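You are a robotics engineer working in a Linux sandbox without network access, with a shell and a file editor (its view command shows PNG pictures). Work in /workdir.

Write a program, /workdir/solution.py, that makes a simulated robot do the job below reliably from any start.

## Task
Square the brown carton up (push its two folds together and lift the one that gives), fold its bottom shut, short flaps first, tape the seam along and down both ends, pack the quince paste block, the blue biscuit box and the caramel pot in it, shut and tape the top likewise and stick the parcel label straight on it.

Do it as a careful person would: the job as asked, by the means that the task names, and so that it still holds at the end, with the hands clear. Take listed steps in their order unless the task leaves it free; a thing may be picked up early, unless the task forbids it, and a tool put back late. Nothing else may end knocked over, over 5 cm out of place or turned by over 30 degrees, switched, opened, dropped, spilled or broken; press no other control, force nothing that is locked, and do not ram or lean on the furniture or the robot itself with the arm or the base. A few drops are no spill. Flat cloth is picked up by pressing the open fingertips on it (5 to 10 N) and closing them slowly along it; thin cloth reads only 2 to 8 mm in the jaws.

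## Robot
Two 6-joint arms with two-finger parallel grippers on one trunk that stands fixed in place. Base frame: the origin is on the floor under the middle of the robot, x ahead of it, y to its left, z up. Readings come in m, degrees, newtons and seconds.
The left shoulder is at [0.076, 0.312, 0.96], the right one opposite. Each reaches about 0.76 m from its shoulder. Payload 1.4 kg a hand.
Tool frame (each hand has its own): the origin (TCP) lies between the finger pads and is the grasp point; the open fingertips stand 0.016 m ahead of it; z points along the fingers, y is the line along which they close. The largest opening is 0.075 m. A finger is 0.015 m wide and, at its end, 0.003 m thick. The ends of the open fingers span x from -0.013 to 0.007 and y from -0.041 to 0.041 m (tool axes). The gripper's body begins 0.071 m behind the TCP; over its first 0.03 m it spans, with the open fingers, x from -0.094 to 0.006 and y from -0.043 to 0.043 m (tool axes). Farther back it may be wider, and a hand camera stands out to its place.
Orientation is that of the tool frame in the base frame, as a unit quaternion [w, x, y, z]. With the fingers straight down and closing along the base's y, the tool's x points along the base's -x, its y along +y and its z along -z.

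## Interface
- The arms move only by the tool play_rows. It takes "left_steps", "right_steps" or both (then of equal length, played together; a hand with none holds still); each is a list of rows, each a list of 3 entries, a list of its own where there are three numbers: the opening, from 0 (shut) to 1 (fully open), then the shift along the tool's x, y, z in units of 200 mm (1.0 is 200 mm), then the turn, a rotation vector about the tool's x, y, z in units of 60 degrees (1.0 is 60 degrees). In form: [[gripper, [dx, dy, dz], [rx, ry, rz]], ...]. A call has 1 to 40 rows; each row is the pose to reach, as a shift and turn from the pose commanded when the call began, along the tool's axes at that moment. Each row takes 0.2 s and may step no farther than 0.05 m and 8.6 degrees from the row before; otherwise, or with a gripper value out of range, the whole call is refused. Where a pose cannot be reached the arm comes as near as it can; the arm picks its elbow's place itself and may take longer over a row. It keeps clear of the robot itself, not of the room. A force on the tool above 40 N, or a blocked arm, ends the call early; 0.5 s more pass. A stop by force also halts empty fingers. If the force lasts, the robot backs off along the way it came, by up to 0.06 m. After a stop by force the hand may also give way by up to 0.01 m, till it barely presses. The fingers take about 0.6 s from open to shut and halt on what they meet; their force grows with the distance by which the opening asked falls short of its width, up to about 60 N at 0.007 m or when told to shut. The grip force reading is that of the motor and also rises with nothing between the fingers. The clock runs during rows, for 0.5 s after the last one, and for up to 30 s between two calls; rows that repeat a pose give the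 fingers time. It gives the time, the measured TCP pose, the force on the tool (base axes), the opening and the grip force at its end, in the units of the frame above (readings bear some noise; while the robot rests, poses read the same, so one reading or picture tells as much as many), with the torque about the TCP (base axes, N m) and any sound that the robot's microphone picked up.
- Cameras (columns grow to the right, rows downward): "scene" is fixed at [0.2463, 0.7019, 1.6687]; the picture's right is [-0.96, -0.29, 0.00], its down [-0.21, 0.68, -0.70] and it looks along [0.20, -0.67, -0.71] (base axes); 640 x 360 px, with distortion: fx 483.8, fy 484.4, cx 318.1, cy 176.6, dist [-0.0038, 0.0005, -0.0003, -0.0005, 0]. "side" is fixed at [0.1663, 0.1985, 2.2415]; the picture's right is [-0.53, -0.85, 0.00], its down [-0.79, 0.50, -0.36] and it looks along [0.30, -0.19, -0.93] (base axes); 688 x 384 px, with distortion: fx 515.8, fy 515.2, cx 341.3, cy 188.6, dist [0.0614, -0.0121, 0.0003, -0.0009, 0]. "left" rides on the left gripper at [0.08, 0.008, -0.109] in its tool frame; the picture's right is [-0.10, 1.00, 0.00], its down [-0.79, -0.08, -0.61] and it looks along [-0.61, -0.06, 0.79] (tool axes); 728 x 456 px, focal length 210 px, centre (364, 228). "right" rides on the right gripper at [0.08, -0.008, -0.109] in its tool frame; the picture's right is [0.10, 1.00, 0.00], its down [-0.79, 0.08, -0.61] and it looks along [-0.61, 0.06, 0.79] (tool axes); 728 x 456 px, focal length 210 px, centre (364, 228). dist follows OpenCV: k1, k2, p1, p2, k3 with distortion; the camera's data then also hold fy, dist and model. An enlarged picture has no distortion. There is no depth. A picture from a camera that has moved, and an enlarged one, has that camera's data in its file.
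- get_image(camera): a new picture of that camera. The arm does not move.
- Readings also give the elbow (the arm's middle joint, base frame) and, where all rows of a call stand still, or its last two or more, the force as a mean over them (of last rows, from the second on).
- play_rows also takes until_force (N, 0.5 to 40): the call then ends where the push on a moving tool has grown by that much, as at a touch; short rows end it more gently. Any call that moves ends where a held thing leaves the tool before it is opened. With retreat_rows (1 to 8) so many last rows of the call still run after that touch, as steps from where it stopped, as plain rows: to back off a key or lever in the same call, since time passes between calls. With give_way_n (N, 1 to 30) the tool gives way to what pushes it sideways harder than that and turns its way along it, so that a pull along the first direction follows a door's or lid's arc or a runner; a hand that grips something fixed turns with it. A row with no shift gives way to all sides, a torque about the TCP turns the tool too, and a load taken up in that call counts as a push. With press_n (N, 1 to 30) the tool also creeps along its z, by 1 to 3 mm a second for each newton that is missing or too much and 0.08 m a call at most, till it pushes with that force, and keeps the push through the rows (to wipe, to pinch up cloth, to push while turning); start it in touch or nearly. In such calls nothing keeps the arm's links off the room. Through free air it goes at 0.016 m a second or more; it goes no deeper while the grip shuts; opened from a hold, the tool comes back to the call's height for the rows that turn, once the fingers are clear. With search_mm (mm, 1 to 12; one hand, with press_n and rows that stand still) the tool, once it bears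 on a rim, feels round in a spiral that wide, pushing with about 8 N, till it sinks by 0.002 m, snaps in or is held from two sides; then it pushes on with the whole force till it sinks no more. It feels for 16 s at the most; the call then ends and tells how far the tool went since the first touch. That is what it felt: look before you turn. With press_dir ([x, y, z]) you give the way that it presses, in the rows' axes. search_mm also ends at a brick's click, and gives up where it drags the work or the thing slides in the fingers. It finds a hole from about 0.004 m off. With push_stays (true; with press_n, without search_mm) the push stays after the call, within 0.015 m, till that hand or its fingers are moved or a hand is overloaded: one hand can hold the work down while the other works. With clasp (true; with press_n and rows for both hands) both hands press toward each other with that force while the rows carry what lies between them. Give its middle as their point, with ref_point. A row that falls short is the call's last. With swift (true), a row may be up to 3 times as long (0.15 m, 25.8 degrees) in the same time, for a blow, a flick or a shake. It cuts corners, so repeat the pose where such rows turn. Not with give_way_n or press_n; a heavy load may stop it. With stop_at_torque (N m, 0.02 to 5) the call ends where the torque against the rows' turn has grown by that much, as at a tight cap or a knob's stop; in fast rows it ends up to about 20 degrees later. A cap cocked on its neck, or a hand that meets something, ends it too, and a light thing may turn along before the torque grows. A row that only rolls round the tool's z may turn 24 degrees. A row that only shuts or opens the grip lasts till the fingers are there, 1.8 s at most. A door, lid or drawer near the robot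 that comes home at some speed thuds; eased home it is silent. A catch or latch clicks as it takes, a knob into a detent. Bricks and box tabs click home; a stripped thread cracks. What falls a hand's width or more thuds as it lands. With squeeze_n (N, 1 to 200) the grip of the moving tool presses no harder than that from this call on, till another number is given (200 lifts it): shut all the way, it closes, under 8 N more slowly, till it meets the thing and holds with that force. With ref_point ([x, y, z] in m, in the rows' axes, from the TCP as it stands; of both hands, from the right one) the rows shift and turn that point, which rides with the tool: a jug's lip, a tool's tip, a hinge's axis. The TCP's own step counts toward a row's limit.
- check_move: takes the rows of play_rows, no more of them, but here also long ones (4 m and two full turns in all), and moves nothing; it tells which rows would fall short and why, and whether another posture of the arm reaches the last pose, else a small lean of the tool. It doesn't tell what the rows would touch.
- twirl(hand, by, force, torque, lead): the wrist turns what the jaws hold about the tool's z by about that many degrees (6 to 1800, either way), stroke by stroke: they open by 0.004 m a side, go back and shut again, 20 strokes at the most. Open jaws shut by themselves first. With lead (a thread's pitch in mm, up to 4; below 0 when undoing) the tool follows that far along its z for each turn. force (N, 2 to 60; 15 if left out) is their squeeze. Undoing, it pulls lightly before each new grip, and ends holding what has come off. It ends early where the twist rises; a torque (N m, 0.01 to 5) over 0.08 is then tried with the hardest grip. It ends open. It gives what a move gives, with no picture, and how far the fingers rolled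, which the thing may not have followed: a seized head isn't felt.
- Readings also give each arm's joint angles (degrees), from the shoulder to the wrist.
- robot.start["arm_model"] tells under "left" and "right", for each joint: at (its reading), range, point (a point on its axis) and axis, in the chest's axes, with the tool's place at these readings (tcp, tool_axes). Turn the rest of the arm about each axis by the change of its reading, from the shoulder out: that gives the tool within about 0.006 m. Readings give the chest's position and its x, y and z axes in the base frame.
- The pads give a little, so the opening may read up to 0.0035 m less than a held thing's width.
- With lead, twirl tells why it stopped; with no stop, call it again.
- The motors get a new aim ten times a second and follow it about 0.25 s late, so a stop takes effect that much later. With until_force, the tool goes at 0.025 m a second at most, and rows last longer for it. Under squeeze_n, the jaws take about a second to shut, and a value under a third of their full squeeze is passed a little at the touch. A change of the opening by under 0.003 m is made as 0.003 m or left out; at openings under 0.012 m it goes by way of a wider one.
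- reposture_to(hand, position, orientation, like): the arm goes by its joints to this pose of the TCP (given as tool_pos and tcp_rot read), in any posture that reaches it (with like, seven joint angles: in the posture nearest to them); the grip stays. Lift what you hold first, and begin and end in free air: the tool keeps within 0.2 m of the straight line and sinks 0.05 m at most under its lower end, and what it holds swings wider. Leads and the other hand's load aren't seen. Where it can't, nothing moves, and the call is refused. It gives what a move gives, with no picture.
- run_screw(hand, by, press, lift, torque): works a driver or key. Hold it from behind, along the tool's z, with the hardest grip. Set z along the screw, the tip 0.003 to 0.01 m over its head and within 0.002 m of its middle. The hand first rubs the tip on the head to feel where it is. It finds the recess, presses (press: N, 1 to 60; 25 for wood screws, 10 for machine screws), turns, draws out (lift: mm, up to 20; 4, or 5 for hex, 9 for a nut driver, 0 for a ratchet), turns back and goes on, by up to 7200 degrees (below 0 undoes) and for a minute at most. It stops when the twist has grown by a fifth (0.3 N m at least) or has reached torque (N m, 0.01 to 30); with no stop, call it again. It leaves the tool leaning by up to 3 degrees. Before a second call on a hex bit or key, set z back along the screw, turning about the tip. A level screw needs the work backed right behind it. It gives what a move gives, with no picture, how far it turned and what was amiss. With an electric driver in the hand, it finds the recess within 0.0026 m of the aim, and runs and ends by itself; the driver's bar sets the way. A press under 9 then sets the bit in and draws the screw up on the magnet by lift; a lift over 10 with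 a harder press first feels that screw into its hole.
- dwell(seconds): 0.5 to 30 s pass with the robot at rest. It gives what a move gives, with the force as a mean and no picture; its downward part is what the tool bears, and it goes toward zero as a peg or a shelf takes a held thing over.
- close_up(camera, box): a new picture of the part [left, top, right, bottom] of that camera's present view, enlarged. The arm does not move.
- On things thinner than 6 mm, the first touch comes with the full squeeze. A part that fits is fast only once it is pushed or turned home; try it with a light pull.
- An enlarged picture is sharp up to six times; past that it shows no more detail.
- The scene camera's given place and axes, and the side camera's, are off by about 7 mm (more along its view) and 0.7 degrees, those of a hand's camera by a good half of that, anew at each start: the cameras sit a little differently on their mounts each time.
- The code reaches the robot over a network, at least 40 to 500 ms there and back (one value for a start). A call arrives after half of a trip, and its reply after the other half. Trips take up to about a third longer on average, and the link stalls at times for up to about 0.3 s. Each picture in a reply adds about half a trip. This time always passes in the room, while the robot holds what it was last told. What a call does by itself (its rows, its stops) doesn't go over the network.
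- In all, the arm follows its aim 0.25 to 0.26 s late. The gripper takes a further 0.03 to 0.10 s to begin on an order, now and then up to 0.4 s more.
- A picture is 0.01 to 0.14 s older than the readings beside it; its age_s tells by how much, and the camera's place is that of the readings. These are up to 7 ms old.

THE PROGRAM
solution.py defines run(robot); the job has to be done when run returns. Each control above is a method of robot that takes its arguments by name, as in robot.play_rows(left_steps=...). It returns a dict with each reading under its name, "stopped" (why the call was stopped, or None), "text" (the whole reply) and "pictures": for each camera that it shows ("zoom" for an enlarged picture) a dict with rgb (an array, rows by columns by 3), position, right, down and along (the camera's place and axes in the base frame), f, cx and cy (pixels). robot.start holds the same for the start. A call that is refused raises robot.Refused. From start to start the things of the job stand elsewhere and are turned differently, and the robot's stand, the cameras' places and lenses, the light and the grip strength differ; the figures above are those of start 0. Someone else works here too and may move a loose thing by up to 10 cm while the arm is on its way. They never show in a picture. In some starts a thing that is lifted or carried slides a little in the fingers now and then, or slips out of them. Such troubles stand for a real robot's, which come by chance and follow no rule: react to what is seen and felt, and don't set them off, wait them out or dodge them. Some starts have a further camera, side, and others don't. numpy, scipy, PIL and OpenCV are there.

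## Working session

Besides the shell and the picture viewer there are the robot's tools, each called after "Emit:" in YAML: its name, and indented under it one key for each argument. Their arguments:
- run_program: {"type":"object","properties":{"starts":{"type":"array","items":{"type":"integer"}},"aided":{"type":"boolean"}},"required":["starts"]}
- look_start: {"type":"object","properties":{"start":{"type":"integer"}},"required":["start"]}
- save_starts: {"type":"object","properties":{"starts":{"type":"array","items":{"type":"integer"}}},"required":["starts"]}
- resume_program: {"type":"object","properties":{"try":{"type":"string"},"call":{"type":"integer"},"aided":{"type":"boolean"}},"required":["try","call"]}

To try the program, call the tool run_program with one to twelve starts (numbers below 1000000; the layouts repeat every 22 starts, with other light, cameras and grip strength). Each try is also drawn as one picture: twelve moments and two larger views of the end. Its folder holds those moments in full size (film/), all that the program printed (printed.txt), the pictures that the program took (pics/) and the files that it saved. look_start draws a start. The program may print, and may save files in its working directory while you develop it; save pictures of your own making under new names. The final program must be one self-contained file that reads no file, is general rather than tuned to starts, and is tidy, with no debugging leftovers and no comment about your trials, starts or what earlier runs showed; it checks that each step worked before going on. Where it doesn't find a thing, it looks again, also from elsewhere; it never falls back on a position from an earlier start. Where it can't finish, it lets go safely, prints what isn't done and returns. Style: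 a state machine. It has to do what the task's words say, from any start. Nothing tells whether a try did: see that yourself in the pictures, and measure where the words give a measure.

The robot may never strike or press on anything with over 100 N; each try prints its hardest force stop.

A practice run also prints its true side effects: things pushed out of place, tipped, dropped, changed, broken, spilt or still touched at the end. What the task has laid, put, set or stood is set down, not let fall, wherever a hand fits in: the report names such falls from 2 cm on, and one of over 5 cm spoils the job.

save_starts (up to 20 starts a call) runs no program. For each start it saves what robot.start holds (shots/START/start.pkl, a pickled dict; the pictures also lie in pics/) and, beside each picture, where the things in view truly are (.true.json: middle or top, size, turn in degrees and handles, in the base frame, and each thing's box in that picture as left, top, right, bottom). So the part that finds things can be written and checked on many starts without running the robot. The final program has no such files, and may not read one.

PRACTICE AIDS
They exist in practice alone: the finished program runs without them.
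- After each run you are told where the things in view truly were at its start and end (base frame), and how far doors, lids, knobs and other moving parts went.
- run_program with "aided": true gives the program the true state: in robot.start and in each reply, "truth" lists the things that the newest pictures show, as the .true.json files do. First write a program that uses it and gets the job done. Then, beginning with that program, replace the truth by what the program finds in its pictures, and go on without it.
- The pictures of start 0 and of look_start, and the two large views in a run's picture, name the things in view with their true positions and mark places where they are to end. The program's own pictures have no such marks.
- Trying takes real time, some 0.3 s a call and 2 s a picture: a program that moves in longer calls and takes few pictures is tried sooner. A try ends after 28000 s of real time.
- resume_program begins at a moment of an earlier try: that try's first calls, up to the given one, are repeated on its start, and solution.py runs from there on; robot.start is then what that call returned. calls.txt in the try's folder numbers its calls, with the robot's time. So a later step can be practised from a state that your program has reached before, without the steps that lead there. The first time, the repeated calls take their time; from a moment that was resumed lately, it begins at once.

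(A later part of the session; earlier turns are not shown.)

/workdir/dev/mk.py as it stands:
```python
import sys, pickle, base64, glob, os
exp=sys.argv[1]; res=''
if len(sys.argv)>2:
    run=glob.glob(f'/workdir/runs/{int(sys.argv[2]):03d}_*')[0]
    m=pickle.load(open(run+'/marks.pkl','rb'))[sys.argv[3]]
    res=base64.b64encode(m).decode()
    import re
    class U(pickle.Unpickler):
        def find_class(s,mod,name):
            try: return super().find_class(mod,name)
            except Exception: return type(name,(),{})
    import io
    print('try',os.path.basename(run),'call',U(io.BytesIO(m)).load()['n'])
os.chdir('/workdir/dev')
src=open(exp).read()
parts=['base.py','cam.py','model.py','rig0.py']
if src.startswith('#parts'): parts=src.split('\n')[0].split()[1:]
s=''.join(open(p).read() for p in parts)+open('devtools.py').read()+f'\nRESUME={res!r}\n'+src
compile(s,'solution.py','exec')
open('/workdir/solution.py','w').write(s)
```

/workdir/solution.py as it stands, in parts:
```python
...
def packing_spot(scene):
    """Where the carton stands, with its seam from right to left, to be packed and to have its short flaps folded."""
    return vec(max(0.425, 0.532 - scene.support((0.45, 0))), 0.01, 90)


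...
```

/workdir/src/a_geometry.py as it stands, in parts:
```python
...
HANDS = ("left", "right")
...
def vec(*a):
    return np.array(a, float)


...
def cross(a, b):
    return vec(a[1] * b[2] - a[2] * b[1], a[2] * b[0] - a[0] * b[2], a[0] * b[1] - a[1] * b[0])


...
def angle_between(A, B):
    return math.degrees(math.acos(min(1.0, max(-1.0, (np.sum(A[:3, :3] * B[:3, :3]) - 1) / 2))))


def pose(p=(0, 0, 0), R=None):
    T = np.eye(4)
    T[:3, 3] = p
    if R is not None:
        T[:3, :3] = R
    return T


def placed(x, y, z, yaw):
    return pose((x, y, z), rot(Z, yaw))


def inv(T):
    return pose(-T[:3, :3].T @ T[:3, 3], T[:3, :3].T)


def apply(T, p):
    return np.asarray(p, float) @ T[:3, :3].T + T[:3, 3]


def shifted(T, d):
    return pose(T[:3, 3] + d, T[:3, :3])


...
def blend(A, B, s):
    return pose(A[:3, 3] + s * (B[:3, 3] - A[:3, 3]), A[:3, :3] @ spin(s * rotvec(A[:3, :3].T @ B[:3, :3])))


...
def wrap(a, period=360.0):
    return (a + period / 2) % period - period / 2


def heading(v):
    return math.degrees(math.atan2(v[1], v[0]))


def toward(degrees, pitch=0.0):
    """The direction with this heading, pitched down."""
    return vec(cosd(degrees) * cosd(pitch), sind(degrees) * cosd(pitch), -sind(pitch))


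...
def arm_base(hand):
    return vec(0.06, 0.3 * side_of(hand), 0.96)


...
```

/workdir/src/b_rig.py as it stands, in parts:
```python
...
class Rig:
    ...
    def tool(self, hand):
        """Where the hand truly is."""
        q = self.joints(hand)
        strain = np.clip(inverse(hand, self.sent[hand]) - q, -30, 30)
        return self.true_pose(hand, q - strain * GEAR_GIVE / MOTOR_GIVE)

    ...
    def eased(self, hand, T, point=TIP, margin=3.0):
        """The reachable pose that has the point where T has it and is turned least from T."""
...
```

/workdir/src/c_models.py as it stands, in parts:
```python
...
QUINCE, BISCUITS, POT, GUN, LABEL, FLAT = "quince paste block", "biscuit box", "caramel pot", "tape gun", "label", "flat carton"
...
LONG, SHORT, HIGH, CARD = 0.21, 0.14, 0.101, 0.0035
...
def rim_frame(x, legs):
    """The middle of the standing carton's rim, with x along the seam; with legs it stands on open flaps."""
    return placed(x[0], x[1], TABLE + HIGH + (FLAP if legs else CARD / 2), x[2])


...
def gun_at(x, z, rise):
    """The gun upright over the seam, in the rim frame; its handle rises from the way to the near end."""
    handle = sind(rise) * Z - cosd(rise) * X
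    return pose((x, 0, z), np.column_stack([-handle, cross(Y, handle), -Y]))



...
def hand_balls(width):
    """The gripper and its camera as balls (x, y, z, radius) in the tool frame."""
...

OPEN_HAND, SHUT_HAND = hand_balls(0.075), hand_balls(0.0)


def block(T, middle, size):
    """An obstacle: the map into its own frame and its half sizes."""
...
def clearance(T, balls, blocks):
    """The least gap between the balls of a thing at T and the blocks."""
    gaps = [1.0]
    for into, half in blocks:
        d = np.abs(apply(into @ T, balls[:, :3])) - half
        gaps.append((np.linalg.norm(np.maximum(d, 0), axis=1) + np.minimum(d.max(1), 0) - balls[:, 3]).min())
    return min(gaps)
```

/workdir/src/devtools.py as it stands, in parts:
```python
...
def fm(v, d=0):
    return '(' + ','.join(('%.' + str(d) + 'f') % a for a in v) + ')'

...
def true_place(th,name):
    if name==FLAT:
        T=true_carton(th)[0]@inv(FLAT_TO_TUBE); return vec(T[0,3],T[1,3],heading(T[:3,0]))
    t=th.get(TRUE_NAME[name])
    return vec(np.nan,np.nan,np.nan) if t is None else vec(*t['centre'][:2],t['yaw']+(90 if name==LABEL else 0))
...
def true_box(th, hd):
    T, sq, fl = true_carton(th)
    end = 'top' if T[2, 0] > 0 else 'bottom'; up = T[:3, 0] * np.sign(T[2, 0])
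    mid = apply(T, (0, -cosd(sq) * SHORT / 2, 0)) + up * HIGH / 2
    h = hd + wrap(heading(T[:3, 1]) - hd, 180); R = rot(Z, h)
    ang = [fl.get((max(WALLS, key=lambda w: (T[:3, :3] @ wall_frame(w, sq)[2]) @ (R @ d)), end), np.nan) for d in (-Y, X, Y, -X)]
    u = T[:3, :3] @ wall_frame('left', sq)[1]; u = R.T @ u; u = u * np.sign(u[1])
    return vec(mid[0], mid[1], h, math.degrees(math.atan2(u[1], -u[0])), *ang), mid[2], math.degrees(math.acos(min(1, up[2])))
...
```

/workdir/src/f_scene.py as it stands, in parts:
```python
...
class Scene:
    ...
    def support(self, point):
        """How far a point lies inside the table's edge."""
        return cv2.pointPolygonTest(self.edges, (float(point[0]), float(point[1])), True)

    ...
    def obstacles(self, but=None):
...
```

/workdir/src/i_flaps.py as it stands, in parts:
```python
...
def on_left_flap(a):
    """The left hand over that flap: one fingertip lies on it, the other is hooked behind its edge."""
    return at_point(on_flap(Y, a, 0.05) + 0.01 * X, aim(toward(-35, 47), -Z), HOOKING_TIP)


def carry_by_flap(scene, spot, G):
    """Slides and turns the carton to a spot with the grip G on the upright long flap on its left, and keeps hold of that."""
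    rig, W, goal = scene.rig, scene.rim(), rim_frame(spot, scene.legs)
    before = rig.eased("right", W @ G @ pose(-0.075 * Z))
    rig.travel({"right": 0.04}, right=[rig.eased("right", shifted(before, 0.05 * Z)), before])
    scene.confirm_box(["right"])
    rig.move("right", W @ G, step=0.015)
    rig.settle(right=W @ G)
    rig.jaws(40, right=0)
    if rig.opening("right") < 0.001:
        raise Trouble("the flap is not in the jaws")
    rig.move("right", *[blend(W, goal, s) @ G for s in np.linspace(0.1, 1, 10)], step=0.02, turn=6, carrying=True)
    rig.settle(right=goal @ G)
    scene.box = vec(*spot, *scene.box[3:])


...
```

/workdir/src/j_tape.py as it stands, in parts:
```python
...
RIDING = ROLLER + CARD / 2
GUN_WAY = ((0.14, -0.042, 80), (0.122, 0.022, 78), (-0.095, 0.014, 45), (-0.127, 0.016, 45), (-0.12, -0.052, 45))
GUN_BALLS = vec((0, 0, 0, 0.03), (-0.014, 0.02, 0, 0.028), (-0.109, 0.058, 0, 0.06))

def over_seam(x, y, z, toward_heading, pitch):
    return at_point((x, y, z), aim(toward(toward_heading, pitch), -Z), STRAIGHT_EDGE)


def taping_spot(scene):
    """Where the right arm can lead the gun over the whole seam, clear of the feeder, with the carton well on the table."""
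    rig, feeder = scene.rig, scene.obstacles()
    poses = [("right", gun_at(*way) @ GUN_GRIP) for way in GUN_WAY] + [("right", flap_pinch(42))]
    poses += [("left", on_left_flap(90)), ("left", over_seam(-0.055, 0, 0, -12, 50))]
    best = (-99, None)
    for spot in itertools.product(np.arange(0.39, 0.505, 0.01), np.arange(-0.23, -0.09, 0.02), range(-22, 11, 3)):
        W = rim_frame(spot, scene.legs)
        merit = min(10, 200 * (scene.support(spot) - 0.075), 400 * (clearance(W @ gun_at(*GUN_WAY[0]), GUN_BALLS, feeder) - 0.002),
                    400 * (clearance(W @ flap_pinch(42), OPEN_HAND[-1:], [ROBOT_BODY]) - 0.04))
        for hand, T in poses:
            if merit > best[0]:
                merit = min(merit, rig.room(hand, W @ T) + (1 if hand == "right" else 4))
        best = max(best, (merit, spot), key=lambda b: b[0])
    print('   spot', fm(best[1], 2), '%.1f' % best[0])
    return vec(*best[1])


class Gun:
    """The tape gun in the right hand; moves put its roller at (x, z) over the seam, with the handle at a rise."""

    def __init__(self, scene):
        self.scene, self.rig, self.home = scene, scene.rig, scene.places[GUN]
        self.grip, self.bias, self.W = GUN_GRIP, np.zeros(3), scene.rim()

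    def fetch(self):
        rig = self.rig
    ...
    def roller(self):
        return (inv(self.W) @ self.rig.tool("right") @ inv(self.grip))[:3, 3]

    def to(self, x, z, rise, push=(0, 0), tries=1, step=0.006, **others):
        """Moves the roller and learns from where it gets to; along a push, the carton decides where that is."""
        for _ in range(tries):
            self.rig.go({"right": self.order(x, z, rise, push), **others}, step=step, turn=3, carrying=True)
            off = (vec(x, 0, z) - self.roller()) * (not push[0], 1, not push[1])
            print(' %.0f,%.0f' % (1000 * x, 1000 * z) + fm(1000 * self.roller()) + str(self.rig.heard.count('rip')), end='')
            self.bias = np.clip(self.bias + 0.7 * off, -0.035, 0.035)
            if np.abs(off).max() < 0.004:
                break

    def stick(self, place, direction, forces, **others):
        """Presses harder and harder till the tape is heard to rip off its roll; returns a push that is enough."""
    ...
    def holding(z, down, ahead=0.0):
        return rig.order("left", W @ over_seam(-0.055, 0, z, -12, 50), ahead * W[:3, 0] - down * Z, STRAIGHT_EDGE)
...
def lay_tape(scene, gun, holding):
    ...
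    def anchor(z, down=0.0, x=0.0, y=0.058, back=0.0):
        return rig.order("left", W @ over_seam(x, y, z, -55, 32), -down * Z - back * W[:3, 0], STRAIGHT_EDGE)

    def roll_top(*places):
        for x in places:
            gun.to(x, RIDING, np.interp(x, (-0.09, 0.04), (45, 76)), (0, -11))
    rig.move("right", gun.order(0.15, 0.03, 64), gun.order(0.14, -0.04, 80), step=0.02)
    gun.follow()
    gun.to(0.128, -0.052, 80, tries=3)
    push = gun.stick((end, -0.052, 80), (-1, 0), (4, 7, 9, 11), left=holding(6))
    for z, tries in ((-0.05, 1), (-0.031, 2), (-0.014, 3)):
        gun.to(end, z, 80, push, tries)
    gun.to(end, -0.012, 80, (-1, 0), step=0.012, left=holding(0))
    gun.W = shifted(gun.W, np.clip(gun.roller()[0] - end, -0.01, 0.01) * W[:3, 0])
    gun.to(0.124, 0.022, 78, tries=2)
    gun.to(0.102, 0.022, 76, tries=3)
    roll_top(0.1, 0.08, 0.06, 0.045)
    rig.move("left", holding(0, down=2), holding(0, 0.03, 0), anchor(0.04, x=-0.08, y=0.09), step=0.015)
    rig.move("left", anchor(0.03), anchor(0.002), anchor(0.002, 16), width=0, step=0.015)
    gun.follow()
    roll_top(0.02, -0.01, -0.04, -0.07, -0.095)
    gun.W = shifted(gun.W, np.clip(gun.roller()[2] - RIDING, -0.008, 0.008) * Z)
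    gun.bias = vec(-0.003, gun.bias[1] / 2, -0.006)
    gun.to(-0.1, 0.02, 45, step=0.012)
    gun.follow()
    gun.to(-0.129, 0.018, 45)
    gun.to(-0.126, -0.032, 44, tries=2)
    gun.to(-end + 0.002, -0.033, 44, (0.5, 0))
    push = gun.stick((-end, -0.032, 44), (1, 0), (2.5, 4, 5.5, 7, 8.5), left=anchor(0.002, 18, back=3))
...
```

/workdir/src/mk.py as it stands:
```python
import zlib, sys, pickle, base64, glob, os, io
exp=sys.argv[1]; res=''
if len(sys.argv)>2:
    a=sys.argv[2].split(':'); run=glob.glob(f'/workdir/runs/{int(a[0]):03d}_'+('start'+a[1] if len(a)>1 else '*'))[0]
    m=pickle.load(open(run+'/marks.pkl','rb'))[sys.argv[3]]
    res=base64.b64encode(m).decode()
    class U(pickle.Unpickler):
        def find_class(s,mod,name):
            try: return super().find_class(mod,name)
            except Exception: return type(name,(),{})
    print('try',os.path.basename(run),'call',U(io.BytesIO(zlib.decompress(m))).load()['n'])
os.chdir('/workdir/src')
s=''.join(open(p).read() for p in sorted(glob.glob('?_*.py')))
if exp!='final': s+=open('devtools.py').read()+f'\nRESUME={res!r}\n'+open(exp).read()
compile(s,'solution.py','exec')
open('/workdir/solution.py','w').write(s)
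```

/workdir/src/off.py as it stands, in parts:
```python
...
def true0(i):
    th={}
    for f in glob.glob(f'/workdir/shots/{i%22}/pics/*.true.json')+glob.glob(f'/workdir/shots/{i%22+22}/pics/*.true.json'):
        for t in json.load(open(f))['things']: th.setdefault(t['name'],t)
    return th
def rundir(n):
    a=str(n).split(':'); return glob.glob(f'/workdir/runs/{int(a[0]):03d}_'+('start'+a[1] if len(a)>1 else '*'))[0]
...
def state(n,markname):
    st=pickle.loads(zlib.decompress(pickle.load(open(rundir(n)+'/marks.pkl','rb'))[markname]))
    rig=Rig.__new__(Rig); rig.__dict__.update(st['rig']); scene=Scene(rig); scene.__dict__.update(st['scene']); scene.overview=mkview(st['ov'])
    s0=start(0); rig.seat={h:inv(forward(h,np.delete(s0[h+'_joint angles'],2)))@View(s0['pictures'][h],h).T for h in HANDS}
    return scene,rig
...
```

```bash
cd /workdir/src; cat g_goods.py h_square.py
```

```text
# ================================================================ handling the goods

PACKING_TILT = {QUINCE: 0, BISCUITS: 0, POT: -30}
CARRYING_TILTS = (-50, -42, -30, -15, 0, 15, 30)
GOODS_SQUEEZE = 12


def goods_grip(name, tilt):
    """The left hand's pose over a thing's place: it closes across the thing and leans along it."""
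    return at_point((0, 0, KINDS[name].size[2] - 0.024), rot(Y, -tilt) @ aim(-Z, X))


def footprint(name):
    """A thing's outline as balls."""
    length, width, height = KINDS[name].size
    if name == POT:
        return vec((0, 0, height / 2, width / 2))
    return vec(*[(x, y, height / 2, 0.003) for x in np.linspace(-1, 1, 7) * length / 2 for y in np.linspace(-1, 1, 3) * width / 2])


def open_carton(W):
    """The carton with flared short flaps as obstacles."""
    return [block(W, (0, 0, -0.015), (LONG + 0.01, SHORT + 0.01, HIGH + FLAP)), block(W, (0, 0, 0.045), (LONG + 0.09, SHORT, 0.04))]


def grasps(rig, name, place, tilts, blocks):
    """The ways to take a thing, best first, as (its frame, grip)."""
    ways = []
    for yaw in np.arange(0, 360, 15) if name == POT else (place[2], place[2] + 180):
        for tilt in tilts:
            S, G = on_table((*place[:2], yaw)), goods_grip(name, tilt)
            room = rig.room("left", S @ G)
            if room > 3:
                gap = min(clearance(shifted(S @ G, up * Z), OPEN_HAND, blocks + [TABLE_TOP]) for up in (0, 0.02, 0.05))
                if gap > 0.004:
                    ways.append((min(room, 15) + 1000 * min(gap, 0.02) - abs(tilt) / 5, S, G))
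    return [way[1:] for way in sorted(ways, key=lambda way: -way[0])]


def packing_spot(scene):
    """Where the carton stands, with its seam from right to left, to be packed and to have its short flaps folded."""
    return vec(max(0.425, 0.532 - scene.support((0.45, 0))), 0.01, 90)


def opening_spot(scene):
    """Where the flat carton has room for a hand at either fold."""
    return vec(np.clip(scene.places[LABEL][0] - 0.2, 0.42, 0.47), max(-0.11, scene.places[GUN][1] + 0.335), 0, 2)


def out_of_way(scene, name, place, margin=0.0):
    balls = footprint(name)
    return (apply(on_table(place), balls[:, :3])[:, 1] - balls[:, 3]).min() > opening_spot(scene)[1] + 0.275 + margin


def ready(scene, name, place):
    """Whether a thing can be taken from there as it has to be held for packing."""
    blocks = scene.obstacles(name) + open_carton(rim_frame(packing_spot(scene), False))
    return bool(grasps(scene.rig, name, place, [PACKING_TILT[name]], blocks))


def free_spot(scene, name, G, for_packing):
    """Where a thing held with this grip can be set down beside the work area, or None."""
    blocks, here = scene.obstacles(name), scene.places[name]
    if scene.box is not None:
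        blocks += open_carton(scene.rim())
    roomy = scene.support((0.5, 0.33)) > 0.03
    outward = -1 if name == POT and roomy else 1
    spots = [vec(x, y, yaw) for x in np.arange(0.28, 0.73, 0.01) for y in np.arange(0.2, 0.46, 0.015) if scene.support((x, y)) > 0.028
             for yaw in range(-90, 270, 30)]
    for spot in sorted(spots, key=lambda s: 2 * abs(s[1] - 0.33) - outward * s[0] + 0.1 * norm(s[:2] - here[:2]) + 0.08 * abs(sind(s[2]))):
        S = on_table(spot)
        if (out_of_way(scene, name, spot, 0.008) and clearance(S, footprint(name), blocks) > (0.028 if roomy else 0.016)
                and scene.rig.room("left", S @ G) > 4 and clearance(S @ G, OPEN_HAND, blocks) > 0.008
                and (not for_packing or ready(scene, name, spot))):
            return spot
    return None


def hover(scene, hand, name, choose, width):
    """Brings the open hand over a thing, following it if it has moved; returns the thing's frame and the grip."""
    rig = scene.rig
    for _ in range(4):
        way = choose(scene.places[name])
        if way is None:
            raise Trouble(f"the {name} can't be taken where it is")
        S, G = way
        rig.travel({hand: width}, **{hand: [rig.eased(hand, shifted(S @ G, up * Z)) for up in (0.16, 0.11)]})
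        for up, allowed in ((0.11, 0.02), (0.045, 0.006)):
            before = scene.places[name]
            if up < 0.1:
                above = rig.eased(hand, shifted(S @ G, up * Z))
                rig.move(hand, above)
                rig.settle(**{hand: above})
            found = scene.see(name, [rig.look(hand)])
            moved = scene.places[name] - before
            if not found or norm(moved[:2]) > allowed:
                rig.move(hand, rig.eased(hand, shifted(S @ G, 0.15 * Z)))
                if not found:
                    scene.seek(name)
                break
            S = on_table((*scene.places[name][:2], heading(S[:3, 0]) + (0 if name == POT else wrap(moved[2], 180))))
        else:
            return S, G
    raise Trouble(f"the {name} doesn't stay in its place")


def take(scene, hand, name, choose, thickness, squeeze):
    rig = scene.rig
    S, G = hover(scene, hand, name, choose, min(0.075, thickness + 0.035))
    rig.move(hand, rig.eased(hand, shifted(S @ G, 0.025 * Z)), S @ G, step=0.015)
    rig.settle(within=0.003, **{hand: S @ G})
    rig.jaws(squeeze, **{hand: 0})
    if not -0.006 < rig.opening(hand) - thickness < 0.005:
        raise Trouble(f"the {name} is not in the jaws")
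    return S, G


def set_aside(scene, name, for_packing):
    """Carries a thing, as low as the others allow, to a free spot; tells whether it had a way to do so."""
    rig, plan = scene.rig, {}

    def choose(place):
        blocks = scene.obstacles(name) + (open_carton(scene.rim()) if scene.box is not None else [])
        for S, G in grasps(rig, name, place, CARRYING_TILTS, blocks)[:5]:
            plan["spot"] = free_spot(scene, name, G, for_packing)
            if plan["spot"] is not None:
                return S, G
        return None
    if choose(scene.places[name]) is None:
        return False
    S, G = take(scene, "left", name, choose, KINDS[name].size[1], GOODS_SQUEEZE)
    E = on_table(plan["spot"])
    turn = rig.motors("left", E @ G)[5] - rig.motors("left", S @ G)[5]
    about = min((wrap(plan["spot"][2] - heading(S[:3, 0])) + k for k in (-360, 0, 360)), key=lambda a: abs(a - turn))
    way = [placed(*(S[:3, 3] + s * (E[:3, 3] - S[:3, 3])), heading(S[:3, 0]) + s * about) for s in np.linspace(0, 1, 9)]
    free = min(min(clearance(T, footprint(name), scene.obstacles(name)), clearance(T @ G, OPEN_HAND, scene.obstacles(name))) for T in way[1:])
    lift = 0.02 if free > 0.012 else 0.065
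    rig.move("left", *[rig.eased("left", shifted(T @ G, lift * Z)) for T in way], carrying=True)
    rig.settle(left=shifted(E @ G, lift * Z))
    rig.move("left", shifted(rig.cmd["left"], -(lift + 0.002) * Z), step=0.015)
    rig.jaws(left=0.075)
    rig.move("left", shifted(E @ G, 0.04 * Z), rig.eased("left", shifted(E @ G, 0.12 * Z)))
    scene.places[name] = plan["spot"]
    if not scene.see(name, [rig.look("left")]):
        scene.seek(name)
    return True


def draw_near(scene, name):
    """Drags a thing that is too far to be taken toward the left shoulder, with the fingertips on its top."""
    rig, place = scene.rig, scene.places[name]
    top = vec(*place[:2], TABLE + KINDS[name].size[2])
    out = unit((top - arm_base("left")) * (1, 1, 0))
    R = aim(out - 2 * Z, -Z)
    way = [at_point(top + d * out, R) for d in np.linspace(0.003, -0.1, 6)]
    above = rig.eased("left", shifted(way[0], 0.03 * Z))
    rig.travel({"left": 0.025}, left=[rig.eased("left", shifted(way[2], 0.14 * Z)), above])
    rig.settle(left=above)
    rig.move("left", rig.eased("left", way[0]), *[rig.order("left", T, -4 * Z - min(k, 1) * 3 * out) for k, T in enumerate(way)], step=0.012)
    rig.move("left", rig.eased("left", shifted(way[-1], 0.1 * Z)))
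    scene.places[name] = place - 0.09 * out
    if not scene.see(name, [rig.look("left")]):
        scene.seek(name)


def clear_table(scene):
    """Sets the goods beside the work area; where there is room, so that they can be taken for packing."""
    for _ in range(10):
        todo = sorted(GOODS, key=lambda name: -scene.places[name][1])
        waiting = [name for name in todo if not out_of_way(scene, name, scene.places[name])]
        if not waiting:
            return
        if any(set_aside(scene, name, True) for name in waiting) or any(set_aside(scene, name, False) for name in waiting):
            continue
        far = max(waiting, key=lambda name: norm(scene.places[name][:2] - arm_base("left")[:2]))
        if norm(scene.places[far][:2] - arm_base("left")[:2]) > 0.45:
            draw_near(scene, far)
        elif not any(set_aside(scene, name, False) for name in todo[::-1] if name not in waiting):
            break
    raise Trouble("the goods are still in the way")


# ================================================================ squaring the carton up


def drag_flat(scene):
    """Slides the flat carton to the opening spot under the fingertips of both hands."""
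    rig, start, goal = scene.rig, scene.tube, opening_spot(scene)
    corner = vec(goal[0], min(start[1] + 0.02, goal[1]), *goal[2:])

    def hands(x, up=0.0, force=None):
        tips = {h: apply(on_table(x), (0, y, 0.01 + up)) for h, y in (("left", 0.135), ("right", -0.1))}
        return {h: rig.order(h, at_point(p, aim(toward(heading(p - arm_base(h)), 62), -Z)), force) for h, p in tips.items()}
    rig.travel({h: 0 for h in HANDS}, **hands(start, 0.08))
    way = [hands(a + s * (b - a), 0, min(4, 100 * s * norm((b - a)[:2])) * toward(heading(b - a)) - 7 * Z)
           for a, b in ((start, corner), (corner, goal)) for s in np.linspace(0, 1, 4)]
    rig.go(hands(start), *way, hands(goal), hands(goal, 0.08), step=0.015)


def square_up(scene):
    """Pushes the folds together, lifts the right one, and leans the tube so far past square that it springs back to square."""
    rig, F = scene.rig, on_table(scene.tube)
    ex, ey, rest = F[:3, 0], F[:3, 1], scene.tube[3]
    left_fold, hinge = apply(F, (0, 0.175, 0)), apply(F, (0, -0.035, CARD))

    def leaning(degrees):
        return aim(sind(degrees) * ey - cosd(degrees) * Z, -ex)

    def corner(a):
        return hinge + SHORT * (sind(a) * Z - cosd(a) * ey)

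    def notch(a, width, behind):
        """The upper fingertip lies on the top wall and the lower one behind the corner."""
        return at_point(corner(a) + behind * ey + CARD * Z, leaning(np.interp(a, (95, 135), (36, 8))), vec(0, width / 2, 0.016))

    def pushing(a, width, ahead, down):
        return {"left": rig.order("left", L, -ahead * ey - 4 * Z), "right": rig.order("right", notch(a, width, min(0.037, 1.24 * width)), ahead * ey - down * Z)}

    def held_fold():
        return apply(rig.tool("left"), (0, 0.003, 0.016)) - 0.003 * ey

    def reached(width):
        """The corner's angle, from the length of the diagonal between the hands."""
        span = apply(rig.tool("right"), (0, width / 2, 0.016)) - min(0.037, 1.24 * width) * ey - CARD * Z - held_fold()
        return math.degrees(math.acos(np.clip(((span @ ey) ** 2 + span[2] ** 2 - LONG ** 2 - SHORT ** 2) / (2 * LONG * SHORT), -1, 1)))

    L = at_point(left_fold + 0.003 * ey, leaning(-36), vec(0, 0.003, 0.016))
    R = at_point(corner(rest) - 0.01 * ey - 0.008 * Z, leaning(36), vec(0, -0.009, 0.016))

    def beside(gap, up):
        return {"left": shifted(L, gap * ey + up * Z), "right": shifted(R, -gap * ey + up * Z)}
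    rig.travel({"left": 0, "right": 0.012}, **beside(0.02, 0.05))
    rig.go(beside(0.02, -0.008), beside(-0.005, -0.012), step=0.008)
    L, R = (shifted(T, (rig.tool(h) - T)[2, 3] * Z) for h, T in zip(HANDS, (L, R)))
    lifting = ((8, 0), (9, 0.002), (14, 0.008), (14, 0.016), (14, 0.026), (12, 0.04), (9, 0.06), (7, 0.08))
    rig.go(*[{"left": rig.order("left", L, -push * ey - 4 * Z),
              "right": rig.order("right", shifted(R, up * Z + (SHORT - math.sqrt(SHORT ** 2 - up ** 2)) * ey), push * ey + 0.5 * Z)}
             for push, up in lifting], pushing(48, 0.012, 6, 1.5), step=0.006)
    print('   lifted %.0f'%reached(0.012)); rig.look('scene'); show_truth(rig)
    if reached(0.012) < 25:
        raise Trouble("the folds don't give")
    hinge = hinge + ey * ((held_fold() - hinge) @ ey - LONG)
    rig.go(*[{**pushing(a, width, ahead, down), "width": {"right": width}} for a, width, ahead, down in
             ((54, 0.028, 6, 3), (70, 0.035, 5, 3.5), (82, 0.041, 4.5, 5))], step=0.008)
    print('   85: %.0f'%reached(0.041)); rig.look('scene'); show_truth(rig)
    L = turned(L, ex, -9, apply(L, TIP))
    for ahead in (5, 6.5, 8, 10):
        rig.go(pushing(101, 0.05, ahead, 1.2 * ahead), step=0.008, widths={"right": 0.05})
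        print('   101: %.0f'%reached(0.05)); rig.look('scene'); show_truth(rig)
        if reached(0.05) > 96:
            break
    else:
        raise Trouble("the tube doesn't go past square")
    hinge = hinge + ey * ((held_fold() - hinge) @ ey - LONG)
    rig.go(pushing(101, 0.05, 3, 15), step=0.01)
    L = rig.tool("left")
    rig.move("left", shifted(L, 0.02 * ey + 0.015 * Z), shifted(L, 0.06 * ey + 0.06 * Z), shifted(L, 0.08 * ey + 0.16 * Z))

    def pressing(a, down, ahead=0.0):
        return rig.order("right", notch(a, 0.075, 0.037), ahead * ey - down * Z)
    rig.move("right", *[pressing(a, np.interp(a, (95, 110, 140), (15, 11, 6)), np.interp(a, (95, 110), (3, 0))) for a in np.linspace(105, 138, 6)],
             step=0.01, width=0.075)
    rig.wait(20)
    rig.move("right", *[pressing(a, 3) for a in np.linspace(130, 92, 6)], shifted(pressing(92, 0), 0.06 * Z), step=0.01)


def stand_up(scene):
    """Takes the tube by its upper bottom flap and stands it bottom up on the packing spot."""
    rig, square = scene.rig, scene.tube[3]
    C = on_table(scene.tube) @ FLAT_TO_TUBE
    hinge = flap_frame("back", "bottom", 0, square)[0]
    E = pose((*packing_spot(scene)[:2], TABLE + FLAP + HIGH / 2), rot(Y, 90)) @ pose((0, -hinge[1] / 2, 0))
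    corners = np.concatenate(panels(np.eye(4), square, {}))

    def hand(s, clear, approach):
        F = pose(blend(C, E, s)[:3, 3], rot(Z, -s * s * scene.tube[2]) @ C[:3, :3] @ rot(Y, 90 * s))
        F = shifted(F, (TABLE + clear - apply(F, corners)[:, 2].min()) * Z)
        G = pose(hinge - 0.037 * X + 0.01 * Y, aim(toward(approach), cross(toward(approach), Z)))
        return F @ turned(G, Y, max(18 - 90 * s, sind(90 * s) - 8 * cosd(90 * s)), hinge)
    approach = max(range(30, 56, 4), key=lambda a: min(min(rig.room("right", hand(s, 0.02, a)) for s in (0, 0.3, 0.6, 1)),
                                                       rig.room("right", hand(0, -0.012, a) @ pose(-0.07 * Z))))
    P = hand(0, 0, approach)
    A = shifted(P, -0.012 * Z)
    before = rig.eased("right", A @ pose(-0.08 * Z))
    rig.travel({"right": 0.045}, right=[shifted(before, 0.12 * Z), before])
    rig.move("right", A, step=0.015)
    rig.settle(right=A)
    rig.jaws(15, right=0)
    if rig.opening("right") < 0.001:
        raise Trouble("the flap is not in the jaws")
    rig.move("right", P, *[hand(s, 0.025, approach) for s in np.linspace(0.1, 1, 10)], step=0.02, turn=6, carrying=True)
    rig.move("right", hand(1, 0.005, approach), hand(1, -0.003, approach), step=0.008)
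    rig.jaws(right=0.03)
    rig.move("right", rig.eased("right", rig.cmd["right"] @ pose(-0.085 * Z)))
```

```bash
cd /workdir/runs; for r in 058 059 060 061 062 063 064; do for d in ${r}_*; do if grep -q "slid (" $d/printed.txt; then echo "== $d"; grep -E "128,-|snap|^ -?[0-9]+,-?[0-9]+\(" $d/printed.txt | sed -E 's/ slid \([^)]*\) \[\[[^]]*\]\]//g' | cut -c1-1100; fi; done; done
```

```text
== 061_start13
== 063_start13
  133,-42 (132,1,-44) 0 ;  120,-42 (114,3,-40) 1 ;  120,-22 (113,1,-27) 1 ;  120,-6 (113,1,-4) 2 ;  120,-6 (-33,18,22) 3 ;  120,-22 (-35,20,16) 3 ;  120,-42 (-33,24,17) 3 ;  120,-22 (-33,19,17) 3 ;  120,-6 (-34,12,16) 4 ;  120,-4 (95,7,14) 6 ;  124,22 (128,-30,-13) 6 ;  124,22 (120,-13,9) 6 ;  104,22 (107,-5,22) 6 ;  104,22 (103,0,22) 6 ;  102,14 (99,-7,11) 6 ;  80,14 (98,-6,11) 6 ;  60,14 (71,1,12) 7 ;  45,14 (47,1,12) 8 ;  45,14 (44,2,11) 9 ;  20,14 (15,0,11) 10 ;  -10,14 (-16,-0,13) 11 ;  -40,14 (-44,-2,10) 13 ;  -70,14 (-69,-4,11) 14 ;  -95,14 (-92,-1,11) 15 ;  -100,18 (-103,7,15) 15 ;  -129,16 (-128,3,17) 15 ;  -127,-12 (-127,1,-11) 15 ;  -120,-12 (-99,-6,5) 15 ;  -120,-12 (-70,-13,14) 15 ;   [193 play_rows] heard: snap
== 064_start13
  128,-52 (128,1,-52) 0 ;  120,-52 (117,3,-52) 1 ;  120,-50 (118,2,-50) 1 ;  120,-31 (118,-3,-33) 2 ;  120,-14 (118,-2,-15) 3 ;  120,-12 (116,-1,-10) 3 ;  124,22 (125,0,24) 3 ;  102,22 (102,1,25) 3 ;  100,14 (99,-6,11) 4 ;  80,14 (98,-5,11) 4 ;  60,14 (69,-0,12) 5 ;  45,14 (47,1,12) 6 ;  20,14 (13,1,12) 7 ;  -10,14 (-14,0,12) 8 ;  -40,14 (-45,0,10) 10 ;  -70,14 (-69,-3,10) 12 ;  -95,14 (-92,-1,11) 13 ;  -100,20 (-102,5,16) 13 ;  -129,18 (-127,4,19) 13 ;  -126,-32 (-127,-0,-30) 13 ;  -118,-33 (-120,-1,-33) 13 ;  -120,-32 (-120,-1,-34) 13 ;  -120,-32 (-121,-1,-35) 14 ;  -120,-26 (-120,-2,-29) 14 ;  -120,-16 (-120,-1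,-18) 15 ;  -120,-35 (-120,2,-26) 16 ;  -120,-50 (-120,3,-45) 17 ;  -120,-50 (-120,3,-49) 17 ;   [195 play_rows] heard: snap
```

```bash
cd /workdir/src; python3 - <<'E'
exec(open('/workdir/src/off.py').read())
for n in ('v377','v402','v416','v423'):
    V,th=pickle.load(open(rundir(71)+'/'+n+'.pkl','rb')); print(n,[k for k in th if 'carton' not in k])
    for k in th:
        if 'gun' in k or 'feeder' in k: print(th[k])
E
grep -rn "true_grip" /workdir --include=*.py -l | head -3; f=$(grep -rn "def true_grip" /workdir --include=*.py -l | head -1); grep -A12 "def true_grip" $f; ls /workdir/runs/071_start13/pics | tail -12
```

```text
v377 ['quince paste block', 'parcel label', 'red tape gun']
{'name': 'red tape gun', 'centre': [0.521, -0.471, 0.769], 'size': [0.307, 0.125, 0.058], 'yaw': 11.0, 'tilt': 0, 'foot_top_z': [0.74, 0.798], 'handles': [[0.432, -0.505, 0.769]]}
v402 ['quince paste block', 'parcel label', 'red tape gun']
{'name': 'red tape gun', 'centre': [0.521, -0.471, 0.769], 'size': [0.307, 0.125, 0.058], 'yaw': 11.0, 'tilt': 0, 'foot_top_z': [0.74, 0.798], 'handles': [[0.432, -0.505, 0.769]]}
v416 ['quince paste block', 'parcel label', 'red tape gun']
{'name': 'red tape gun', 'centre': [0.491, -0.367, 1.017], 'size': [0.307, 0.125, 0.058], 'yaw': -2.0, 'tilt': 92, 'foot_top_z': [0.86, 1.174], 'handles': [[0.416, -0.364, 1.075]]}
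v423 ['quince paste block', 'parcel label', 'red tape gun', 'label feeder']
{'name': 'red tape gun', 'centre': [0.491, -0.367, 1.017], 'size': [0.307, 0.125, 0.058], 'yaw': -2.0, 'tilt': 92, 'foot_top_z': [0.861, 1.174], 'handles': [[0.416, -0.364, 1.076]]}
{'name': 'label feeder', 'centre': [0.691, 0.11, 0.777], 'size': [0.12, 0.118, 0.075], 'yaw': -90.0, 'tilt': 0, 'foot_top_z': [0.74, 0.815]}
/workdir/dev/e19.py
/workdir/dev/e22.py
/workdir/dev/e24.py
def true_grip(rig, G):
    """tool pose in the true gun frame, from truth (keeps the reading's twist about the handle line)"""
    t = true_gun(rig); T = rig.tool('right'); S0 = T @ inv(G)
    def res(x):
        S = S0 @ pose(x[:3], Rotation.from_rotvec(x[3:]).as_matrix())
        return np.r_[apply(S, GUN_MIDDLE) - t['centre'], apply(S, GUN_MIDDLE + vec(-0.0934, -0.017, 0)) - t['handles'][0],
                     0.001 * (math.degrees(math.acos(S[2, 2])) - t['tilt']), 0.001 * wrap(heading(S[:3, 0]) - t['yaw']) * math.hypot(S[0, 0], S[1, 0]), 0.02 * x[3]]
    x = least_squares(res, np.zeros(6)).x
    true_grip.x = x
    return inv(S0 @ pose(x[:3], Rotation.from_rotvec(x[3:]).as_matrix())) @ T
468_left.json
468_left.png
475_zoom.json
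475_zoom.png
476_left.json
476_left.png
478_right.json
478_right.png
500_right.json
500_right.png
507_right.json
507_right.png
```

```bash
cd /workdir/src; cat >> devtools.py <<'E'

GUN_MIDDLE = vec(-0.1415, 0.0505, 0)
def true_roller(scene, G):
    rig = scene.rig; rig.robot.fresh = {}; rig.robot.get_image(camera='scene'); th = rig.robot.fresh
    t = th.get('red tape gun'); S0 = rig.tool('right') @ inv(G)
    if t is None: return '(?)'
    def res(x):
        S = S0 @ pose(x[:3], Rotation.from_rotvec(x[3:]).as_matrix())
        return np.r_[apply(S, GUN_MIDDLE) - t['centre'], apply(S, GUN_MIDDLE + vec(-0.0934, -0.017, 0)) - t['handles'][0],
                     0.001 * (math.degrees(math.acos(S[2, 2])) - t['tilt']), 0.001 * wrap(heading(S[:3, 0]) - t['yaw']) * math.hypot(S[0, 0], S[1, 0]), 0.02 * x[3]]
    x = least_squares(res, np.zeros(6)).x
    b, z, _ = true_box(th, scene.box[2]); S = inv(placed(b[0], b[1], z, b[2])) @ S0 @ pose(x[:3], Rotation.from_rotvec(x[3:]).as_matrix())
    return 'T' + fm([*(1000 * S[:3, 3]), math.degrees(math.atan2(-S[2, 0], S[2, 1])), heading(cross(Z, S[:3, 2])), math.degrees(math.asin(S[2, 2]))])
E
python3 - <<'E'
import re
p='/workdir/src/j_tape.py'; s=open(p).read()
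a=s.index('def taping_spot'); b=s.index('class Gun')
s=s[:a]+'''def taping_spot(scene):
    """Where both hands can work on the carton, clear of the feeder and well on the table.

    Only at one distance and bearing from its shoulder can the right arm lead the gun from the far wall to the near one."""
    rig, blocks = scene.rig, scene.obstacles(GUN)
    distance, bearing = (0.39, -28) if scene.legs else (0.445, -26)

    def spot(azimuth):
        return vec(*(arm_base("right") + distance * toward(azimuth))[:2], azimuth + bearing)

    def merit(x):
        W = rim_frame(x, scene.legs)
        turn = max(angle_between(T, rig.eased("left", T)) for T in (W @ on_left_flap(90), W @ over_seam(-0.055, 0, 0, -12, 50)))
        return min(10 - turn, 200 * (scene.support(x) - 0.075), 400 * (clearance(W @ gun_at(0.14, -0.045, 80), GUN_BALLS, blocks) - 0.002)) - abs(x[1] + 0.18)
    x = max(map(spot, range(0, 37, 2)), key=merit)
    print('   spot', fm(x, 2), '%.1f' % merit(x))
    return x


'''+s[b:]
s=s.replace("GUN_WAY = ((0.14, -0.042, 80), (0.122, 0.022, 78), (-0.095, 0.014, 45), (-0.127, 0.016, 45), (-0.12, -0.052, 45))\n","")
s=s.replace("""print(' %.0f,%.0f' % (1000 * x, 1000 * z) + fm(1000 * self.roller()) + str(self.rig.heard.count('rip')), end='')""","""print(' %.0f,%.0f' % (1000 * x, 1000 * z) + fm(1000 * self.roller()) + true_roller(self.scene, self.grip) + str(self.rig.heard.count('rip')), end='')""")
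open(p,'w').write(s)
E
cat > /tmp/p3.py <<'E'
exec(open('/workdir/src/off.py').read())
scene,rig=state(67,'firstT')
rig.offset={h:np.zeros(6) for h in HANDS}; rig.shift={h:np.zeros(3) for h in HANDS}
BALLS=vec(*[(x,y,-0.03,0.002) for x in np.linspace(-.108,.108,9) for y in (-.074,.074)],*[(x,y,-0.03,0.002) for y in np.linspace(-.074,.074,7) for x in (-.108,.108)])
for i in range(22):
    th=true0(i); scene.places={LABEL:true_place(th,LABEL)}
    for legs in (True,False):
        scene.legs=legs; print(i,end=''); x=taping_spot(scene) if not legs else None
        if x is None: continue
        A=rim_frame(packing_spot(scene),False); B=rim_frame(x,False)
        print('      path gap',fm([1000*clearance(blend(A,B,s),BALLS,scene.obstacles()) for s in np.linspace(0,1,9)]))
E
python3 /tmp/p3.py | paste - - | sed 's/  */ /g'
```

```text
00 spot (0.49,-0.18,-10.00) 10.0	 path gap (157,140,105,86,99,114,105,103,120)
11 spot (0.49,-0.18,-10.00) 10.0	 path gap (72,82,111,130,130,143,162,187,224)
22 spot (0.50,-0.21,-14.00) 9.0	 path gap (91,97,81,43,5,10,15,0,0)
33 spot (0.49,-0.18,-10.00) 10.0	 path gap (187,172,138,114,118,133,131,121,126)
44 spot (0.49,-0.19,-12.00) 10.0	 path gap (138,140,122,85,48,49,59,47,34)
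55 spot (0.49,-0.18,-10.00) 10.0	 path gap (117,117,89,55,30,46,48,33,37)
66 spot (0.49,-0.18,-10.00) 10.0	 path gap (112,102,101,119,138,136,137,162,201)
77 spot (0.49,-0.18,-10.00) 10.0	 path gap (135,106,96,109,132,131,129,148,185)
88 spot (0.49,-0.18,-10.00) 10.0	 path gap (193,185,152,124,105,115,122,108,104)
99 spot (0.49,-0.18,-10.00) 10.0	 path gap (154,132,99,90,99,116,109,103,109)
1010 spot (0.49,-0.18,-10.00) 10.0	 path gap (81,57,28,28,48,49,46,63,106)
1111 spot (0.49,-0.18,-10.00) 10.0	 path gap (132,112,80,66,84,95,85,88,116)
1212 spot (0.43,-0.05,8.00) 9.1	 path gap (92,108,117,116,107,85,64,46,45)
1313 spot (0.49,-0.18,-10.00) 10.0	 path gap (107,78,67,88,106,102,107,131,173)
1414 spot (0.49,-0.18,-10.00) 10.0	 path gap (107,82,53,33,42,54,49,50,75)
1515 spot (0.49,-0.18,-10.00) 10.0	 path gap (150,144,117,79,62,55,67,63,42)
1616 spot (0.49,-0.18,-10.00) 10.0	 path gap (157,131,103,83,81,99,96,85,101)
1717 spot (0.49,-0.18,-10.00) 10.0	 path gap (110,83,56,63,84,85,82,95,133)
1818 spot (0.49,-0.19,-12.00) 10.0	 path gap (98,98,78,38,12,22,29,14,9)
1919 spot (0.49,-0.18,-10.00) 10.0	 path gap (57,28,31,59,68,66,82,123,164)
2020 spot (0.49,-0.18,-10.00) 10.0	 path gap (62,40,10,22,39,40,41,70,105)
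2121 spot (0.49,-0.18,-10.00) 10.0	 path gap (112,108,123,150,157,156,175,210,253)
```

```bash
cd /workdir/src; python3 - <<'E'
p='/workdir/src/j_tape.py'; s=open(p).read()
s=s.replace("""        return min(10 - turn, 200 * (scene.support(x) - 0.075), 400 * (clearance(W @ gun_at(0.14, -0.045, 80), GUN_BALLS, blocks) - 0.002)) - abs(x[1] + 0.18)""",
"""        gap = min(clearance(W @ gun_at(0.14, -0.045, 80), GUN_BALLS, blocks),
                  *(clearance(T, CARTON_BALLS, blocks) - 0.01 for T in slide_way(scene, x)))
        return min(10 - turn, 200 * (scene.support(x) - 0.075), 400 * gap) - abs(x[1] + 0.18)""")
open(p,'w').write(s)
p='/workdir/src/i_flaps.py'; s=open(p).read()
s=s.replace('''def carry_by_flap(scene, spot, G):''','''def slide_way(scene, spot):
    """The carton's poses on its way to a spot; it stays near the robot as long as it can."""
    here, change = scene.box[:3], spot - scene.box[:3]
    return [rim_frame(here + change * (s ** 4 if change[0] > 0 else s, s, s), scene.legs) for s in np.linspace(0.1, 1, 10)]


def carry_by_flap(scene, spot, G):''')
s=s.replace("""*[blend(W, goal, s) @ G for s in np.linspace(0.1, 1, 10)], step=0.02""","""*[T @ G for T in slide_way(scene, spot)], step=0.02""")
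open(p,'w').write(s)
p='/workdir/src/c_models.py'; s=open(p).read()
s=s.replace("""OPEN_HAND, SHUT_HAND = hand_balls(0.075), hand_balls(0.0)
""","""OPEN_HAND, SHUT_HAND = hand_balls(0.075), hand_balls(0.0)
CARTON_BALLS = vec(*[(x, y, z, 0.004) for x in np.linspace(-LONG / 2, LONG / 2, 13) for y in np.linspace(-SHORT / 2, SHORT / 2, 9)
                     for z in (-0.028, -0.098) if abs(x) == LONG / 2 or abs(y) == SHORT / 2])
""")
open(p,'w').write(s)
E
cat > /tmp/p3.py <<'E'
exec(open('/workdir/src/off.py').read())
scene,rig=state(67,'firstT')
rig.offset={h:np.zeros(6) for h in HANDS}; rig.shift={h:np.zeros(3) for h in HANDS}
for i in (0,2,4,5,10,12,14,15,18,19,20):
    th=true0(i); scene.places={LABEL:true_place(th,LABEL)}
    for legs in (True,False):
        scene.legs=legs; print(i,end=''); x=taping_spot(scene)
        print('  gap %.0f'%min(1000*clearance(T,CARTON_BALLS,scene.obstacles()) for T in slide_way(scene,x)))
E
python3 /tmp/p3.py | paste - - - - | sed 's/\s\s*/ /g'
```

```text
0 spot (0.43,-0.19,-12.00) 10.0 gap 120 0 spot (0.49,-0.18,-10.00) 10.0 gap 119
2 spot (0.43,-0.19,-12.00) 10.0 gap 44 2 spot (0.42,-0.04,10.00) 7.3 gap 53
4 spot (0.43,-0.19,-12.00) 10.0 gap 89 4 spot (0.49,-0.19,-12.00) 10.0 gap 36
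5 spot (0.43,-0.19,-12.00) 10.0 gap 72 5 spot (0.49,-0.18,-10.00) 10.0 gap 40
10 spot (0.43,-0.19,-12.00) 10.0 gap 46 10 spot (0.49,-0.18,-10.00) 10.0 gap 45
12 spot (0.43,-0.19,-12.00) 10.0 gap 38 12 spot (0.43,-0.05,8.00) 9.1 gap 46
14 spot (0.43,-0.19,-12.00) 10.0 gap 65 14 spot (0.49,-0.18,-10.00) 10.0 gap 62
15 spot (0.43,-0.19,-12.00) 10.0 gap 98 15 spot (0.49,-0.18,-10.00) 10.0 gap 44
18 spot (0.43,-0.19,-12.00) 10.0 gap 53 18 spot (0.42,-0.04,10.00) 7.3 gap 54
19 spot (0.43,-0.19,-12.00) 10.0 gap 42 19 spot (0.49,-0.18,-10.00) 10.0 gap 43
20 spot (0.44,-0.22,-16.00) 9.8 gap 35 20 spot (0.48,-0.15,-6.00) 10.0 gap 35
```

```bash
cd /workdir/src; python3 - <<'E'
p='/workdir/src/j_tape.py'; s=open(p).read()
old=s[s.index("    gun.to(0.128, -0.052, 80, tries=3)"):s.index("    gun.to(0.124, 0.022, 78, tries=2)")]
s=s.replace(old,"""    gun.to(0.13, -0.044, 80, tries=3)
    push = gun.stick((end, -0.044, 80), (-1, 0), (4, 6, 8, 10), left=holding(6))
    gun.to(end, -0.044, 80, push)
    gun.to(end, -0.03, 80, push, 2)
    gun.W = shifted(gun.W, np.clip(gun.roller()[0] - end, -0.01, 0.01) * W[:3, 0])
    gun.to(end, -0.014, 80, push, 3)
    gun.to(end, -0.012, 80, (-1, 0), step=0.012, left=holding(0))
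""")
s=s.replace("roll_top(0.02, -0.01, -0.04, -0.07, -0.095)","roll_top(0.02, -0.01, -0.04, -0.07, -0.088)")
open(p,'w').write(s)
p='/workdir/src/i_flaps.py'; s=open(p).read()
import re
s=re.sub(r"    rig.look\('scene'\); show_truth\(rig, '(leaned|taken|out|shut)'\); status\(rig\)\n","",s)
open(p,'w').write(s)
E
python3 mk.py x5.py 67:13 firstT
```

```text
try 067_start13 call 374
```

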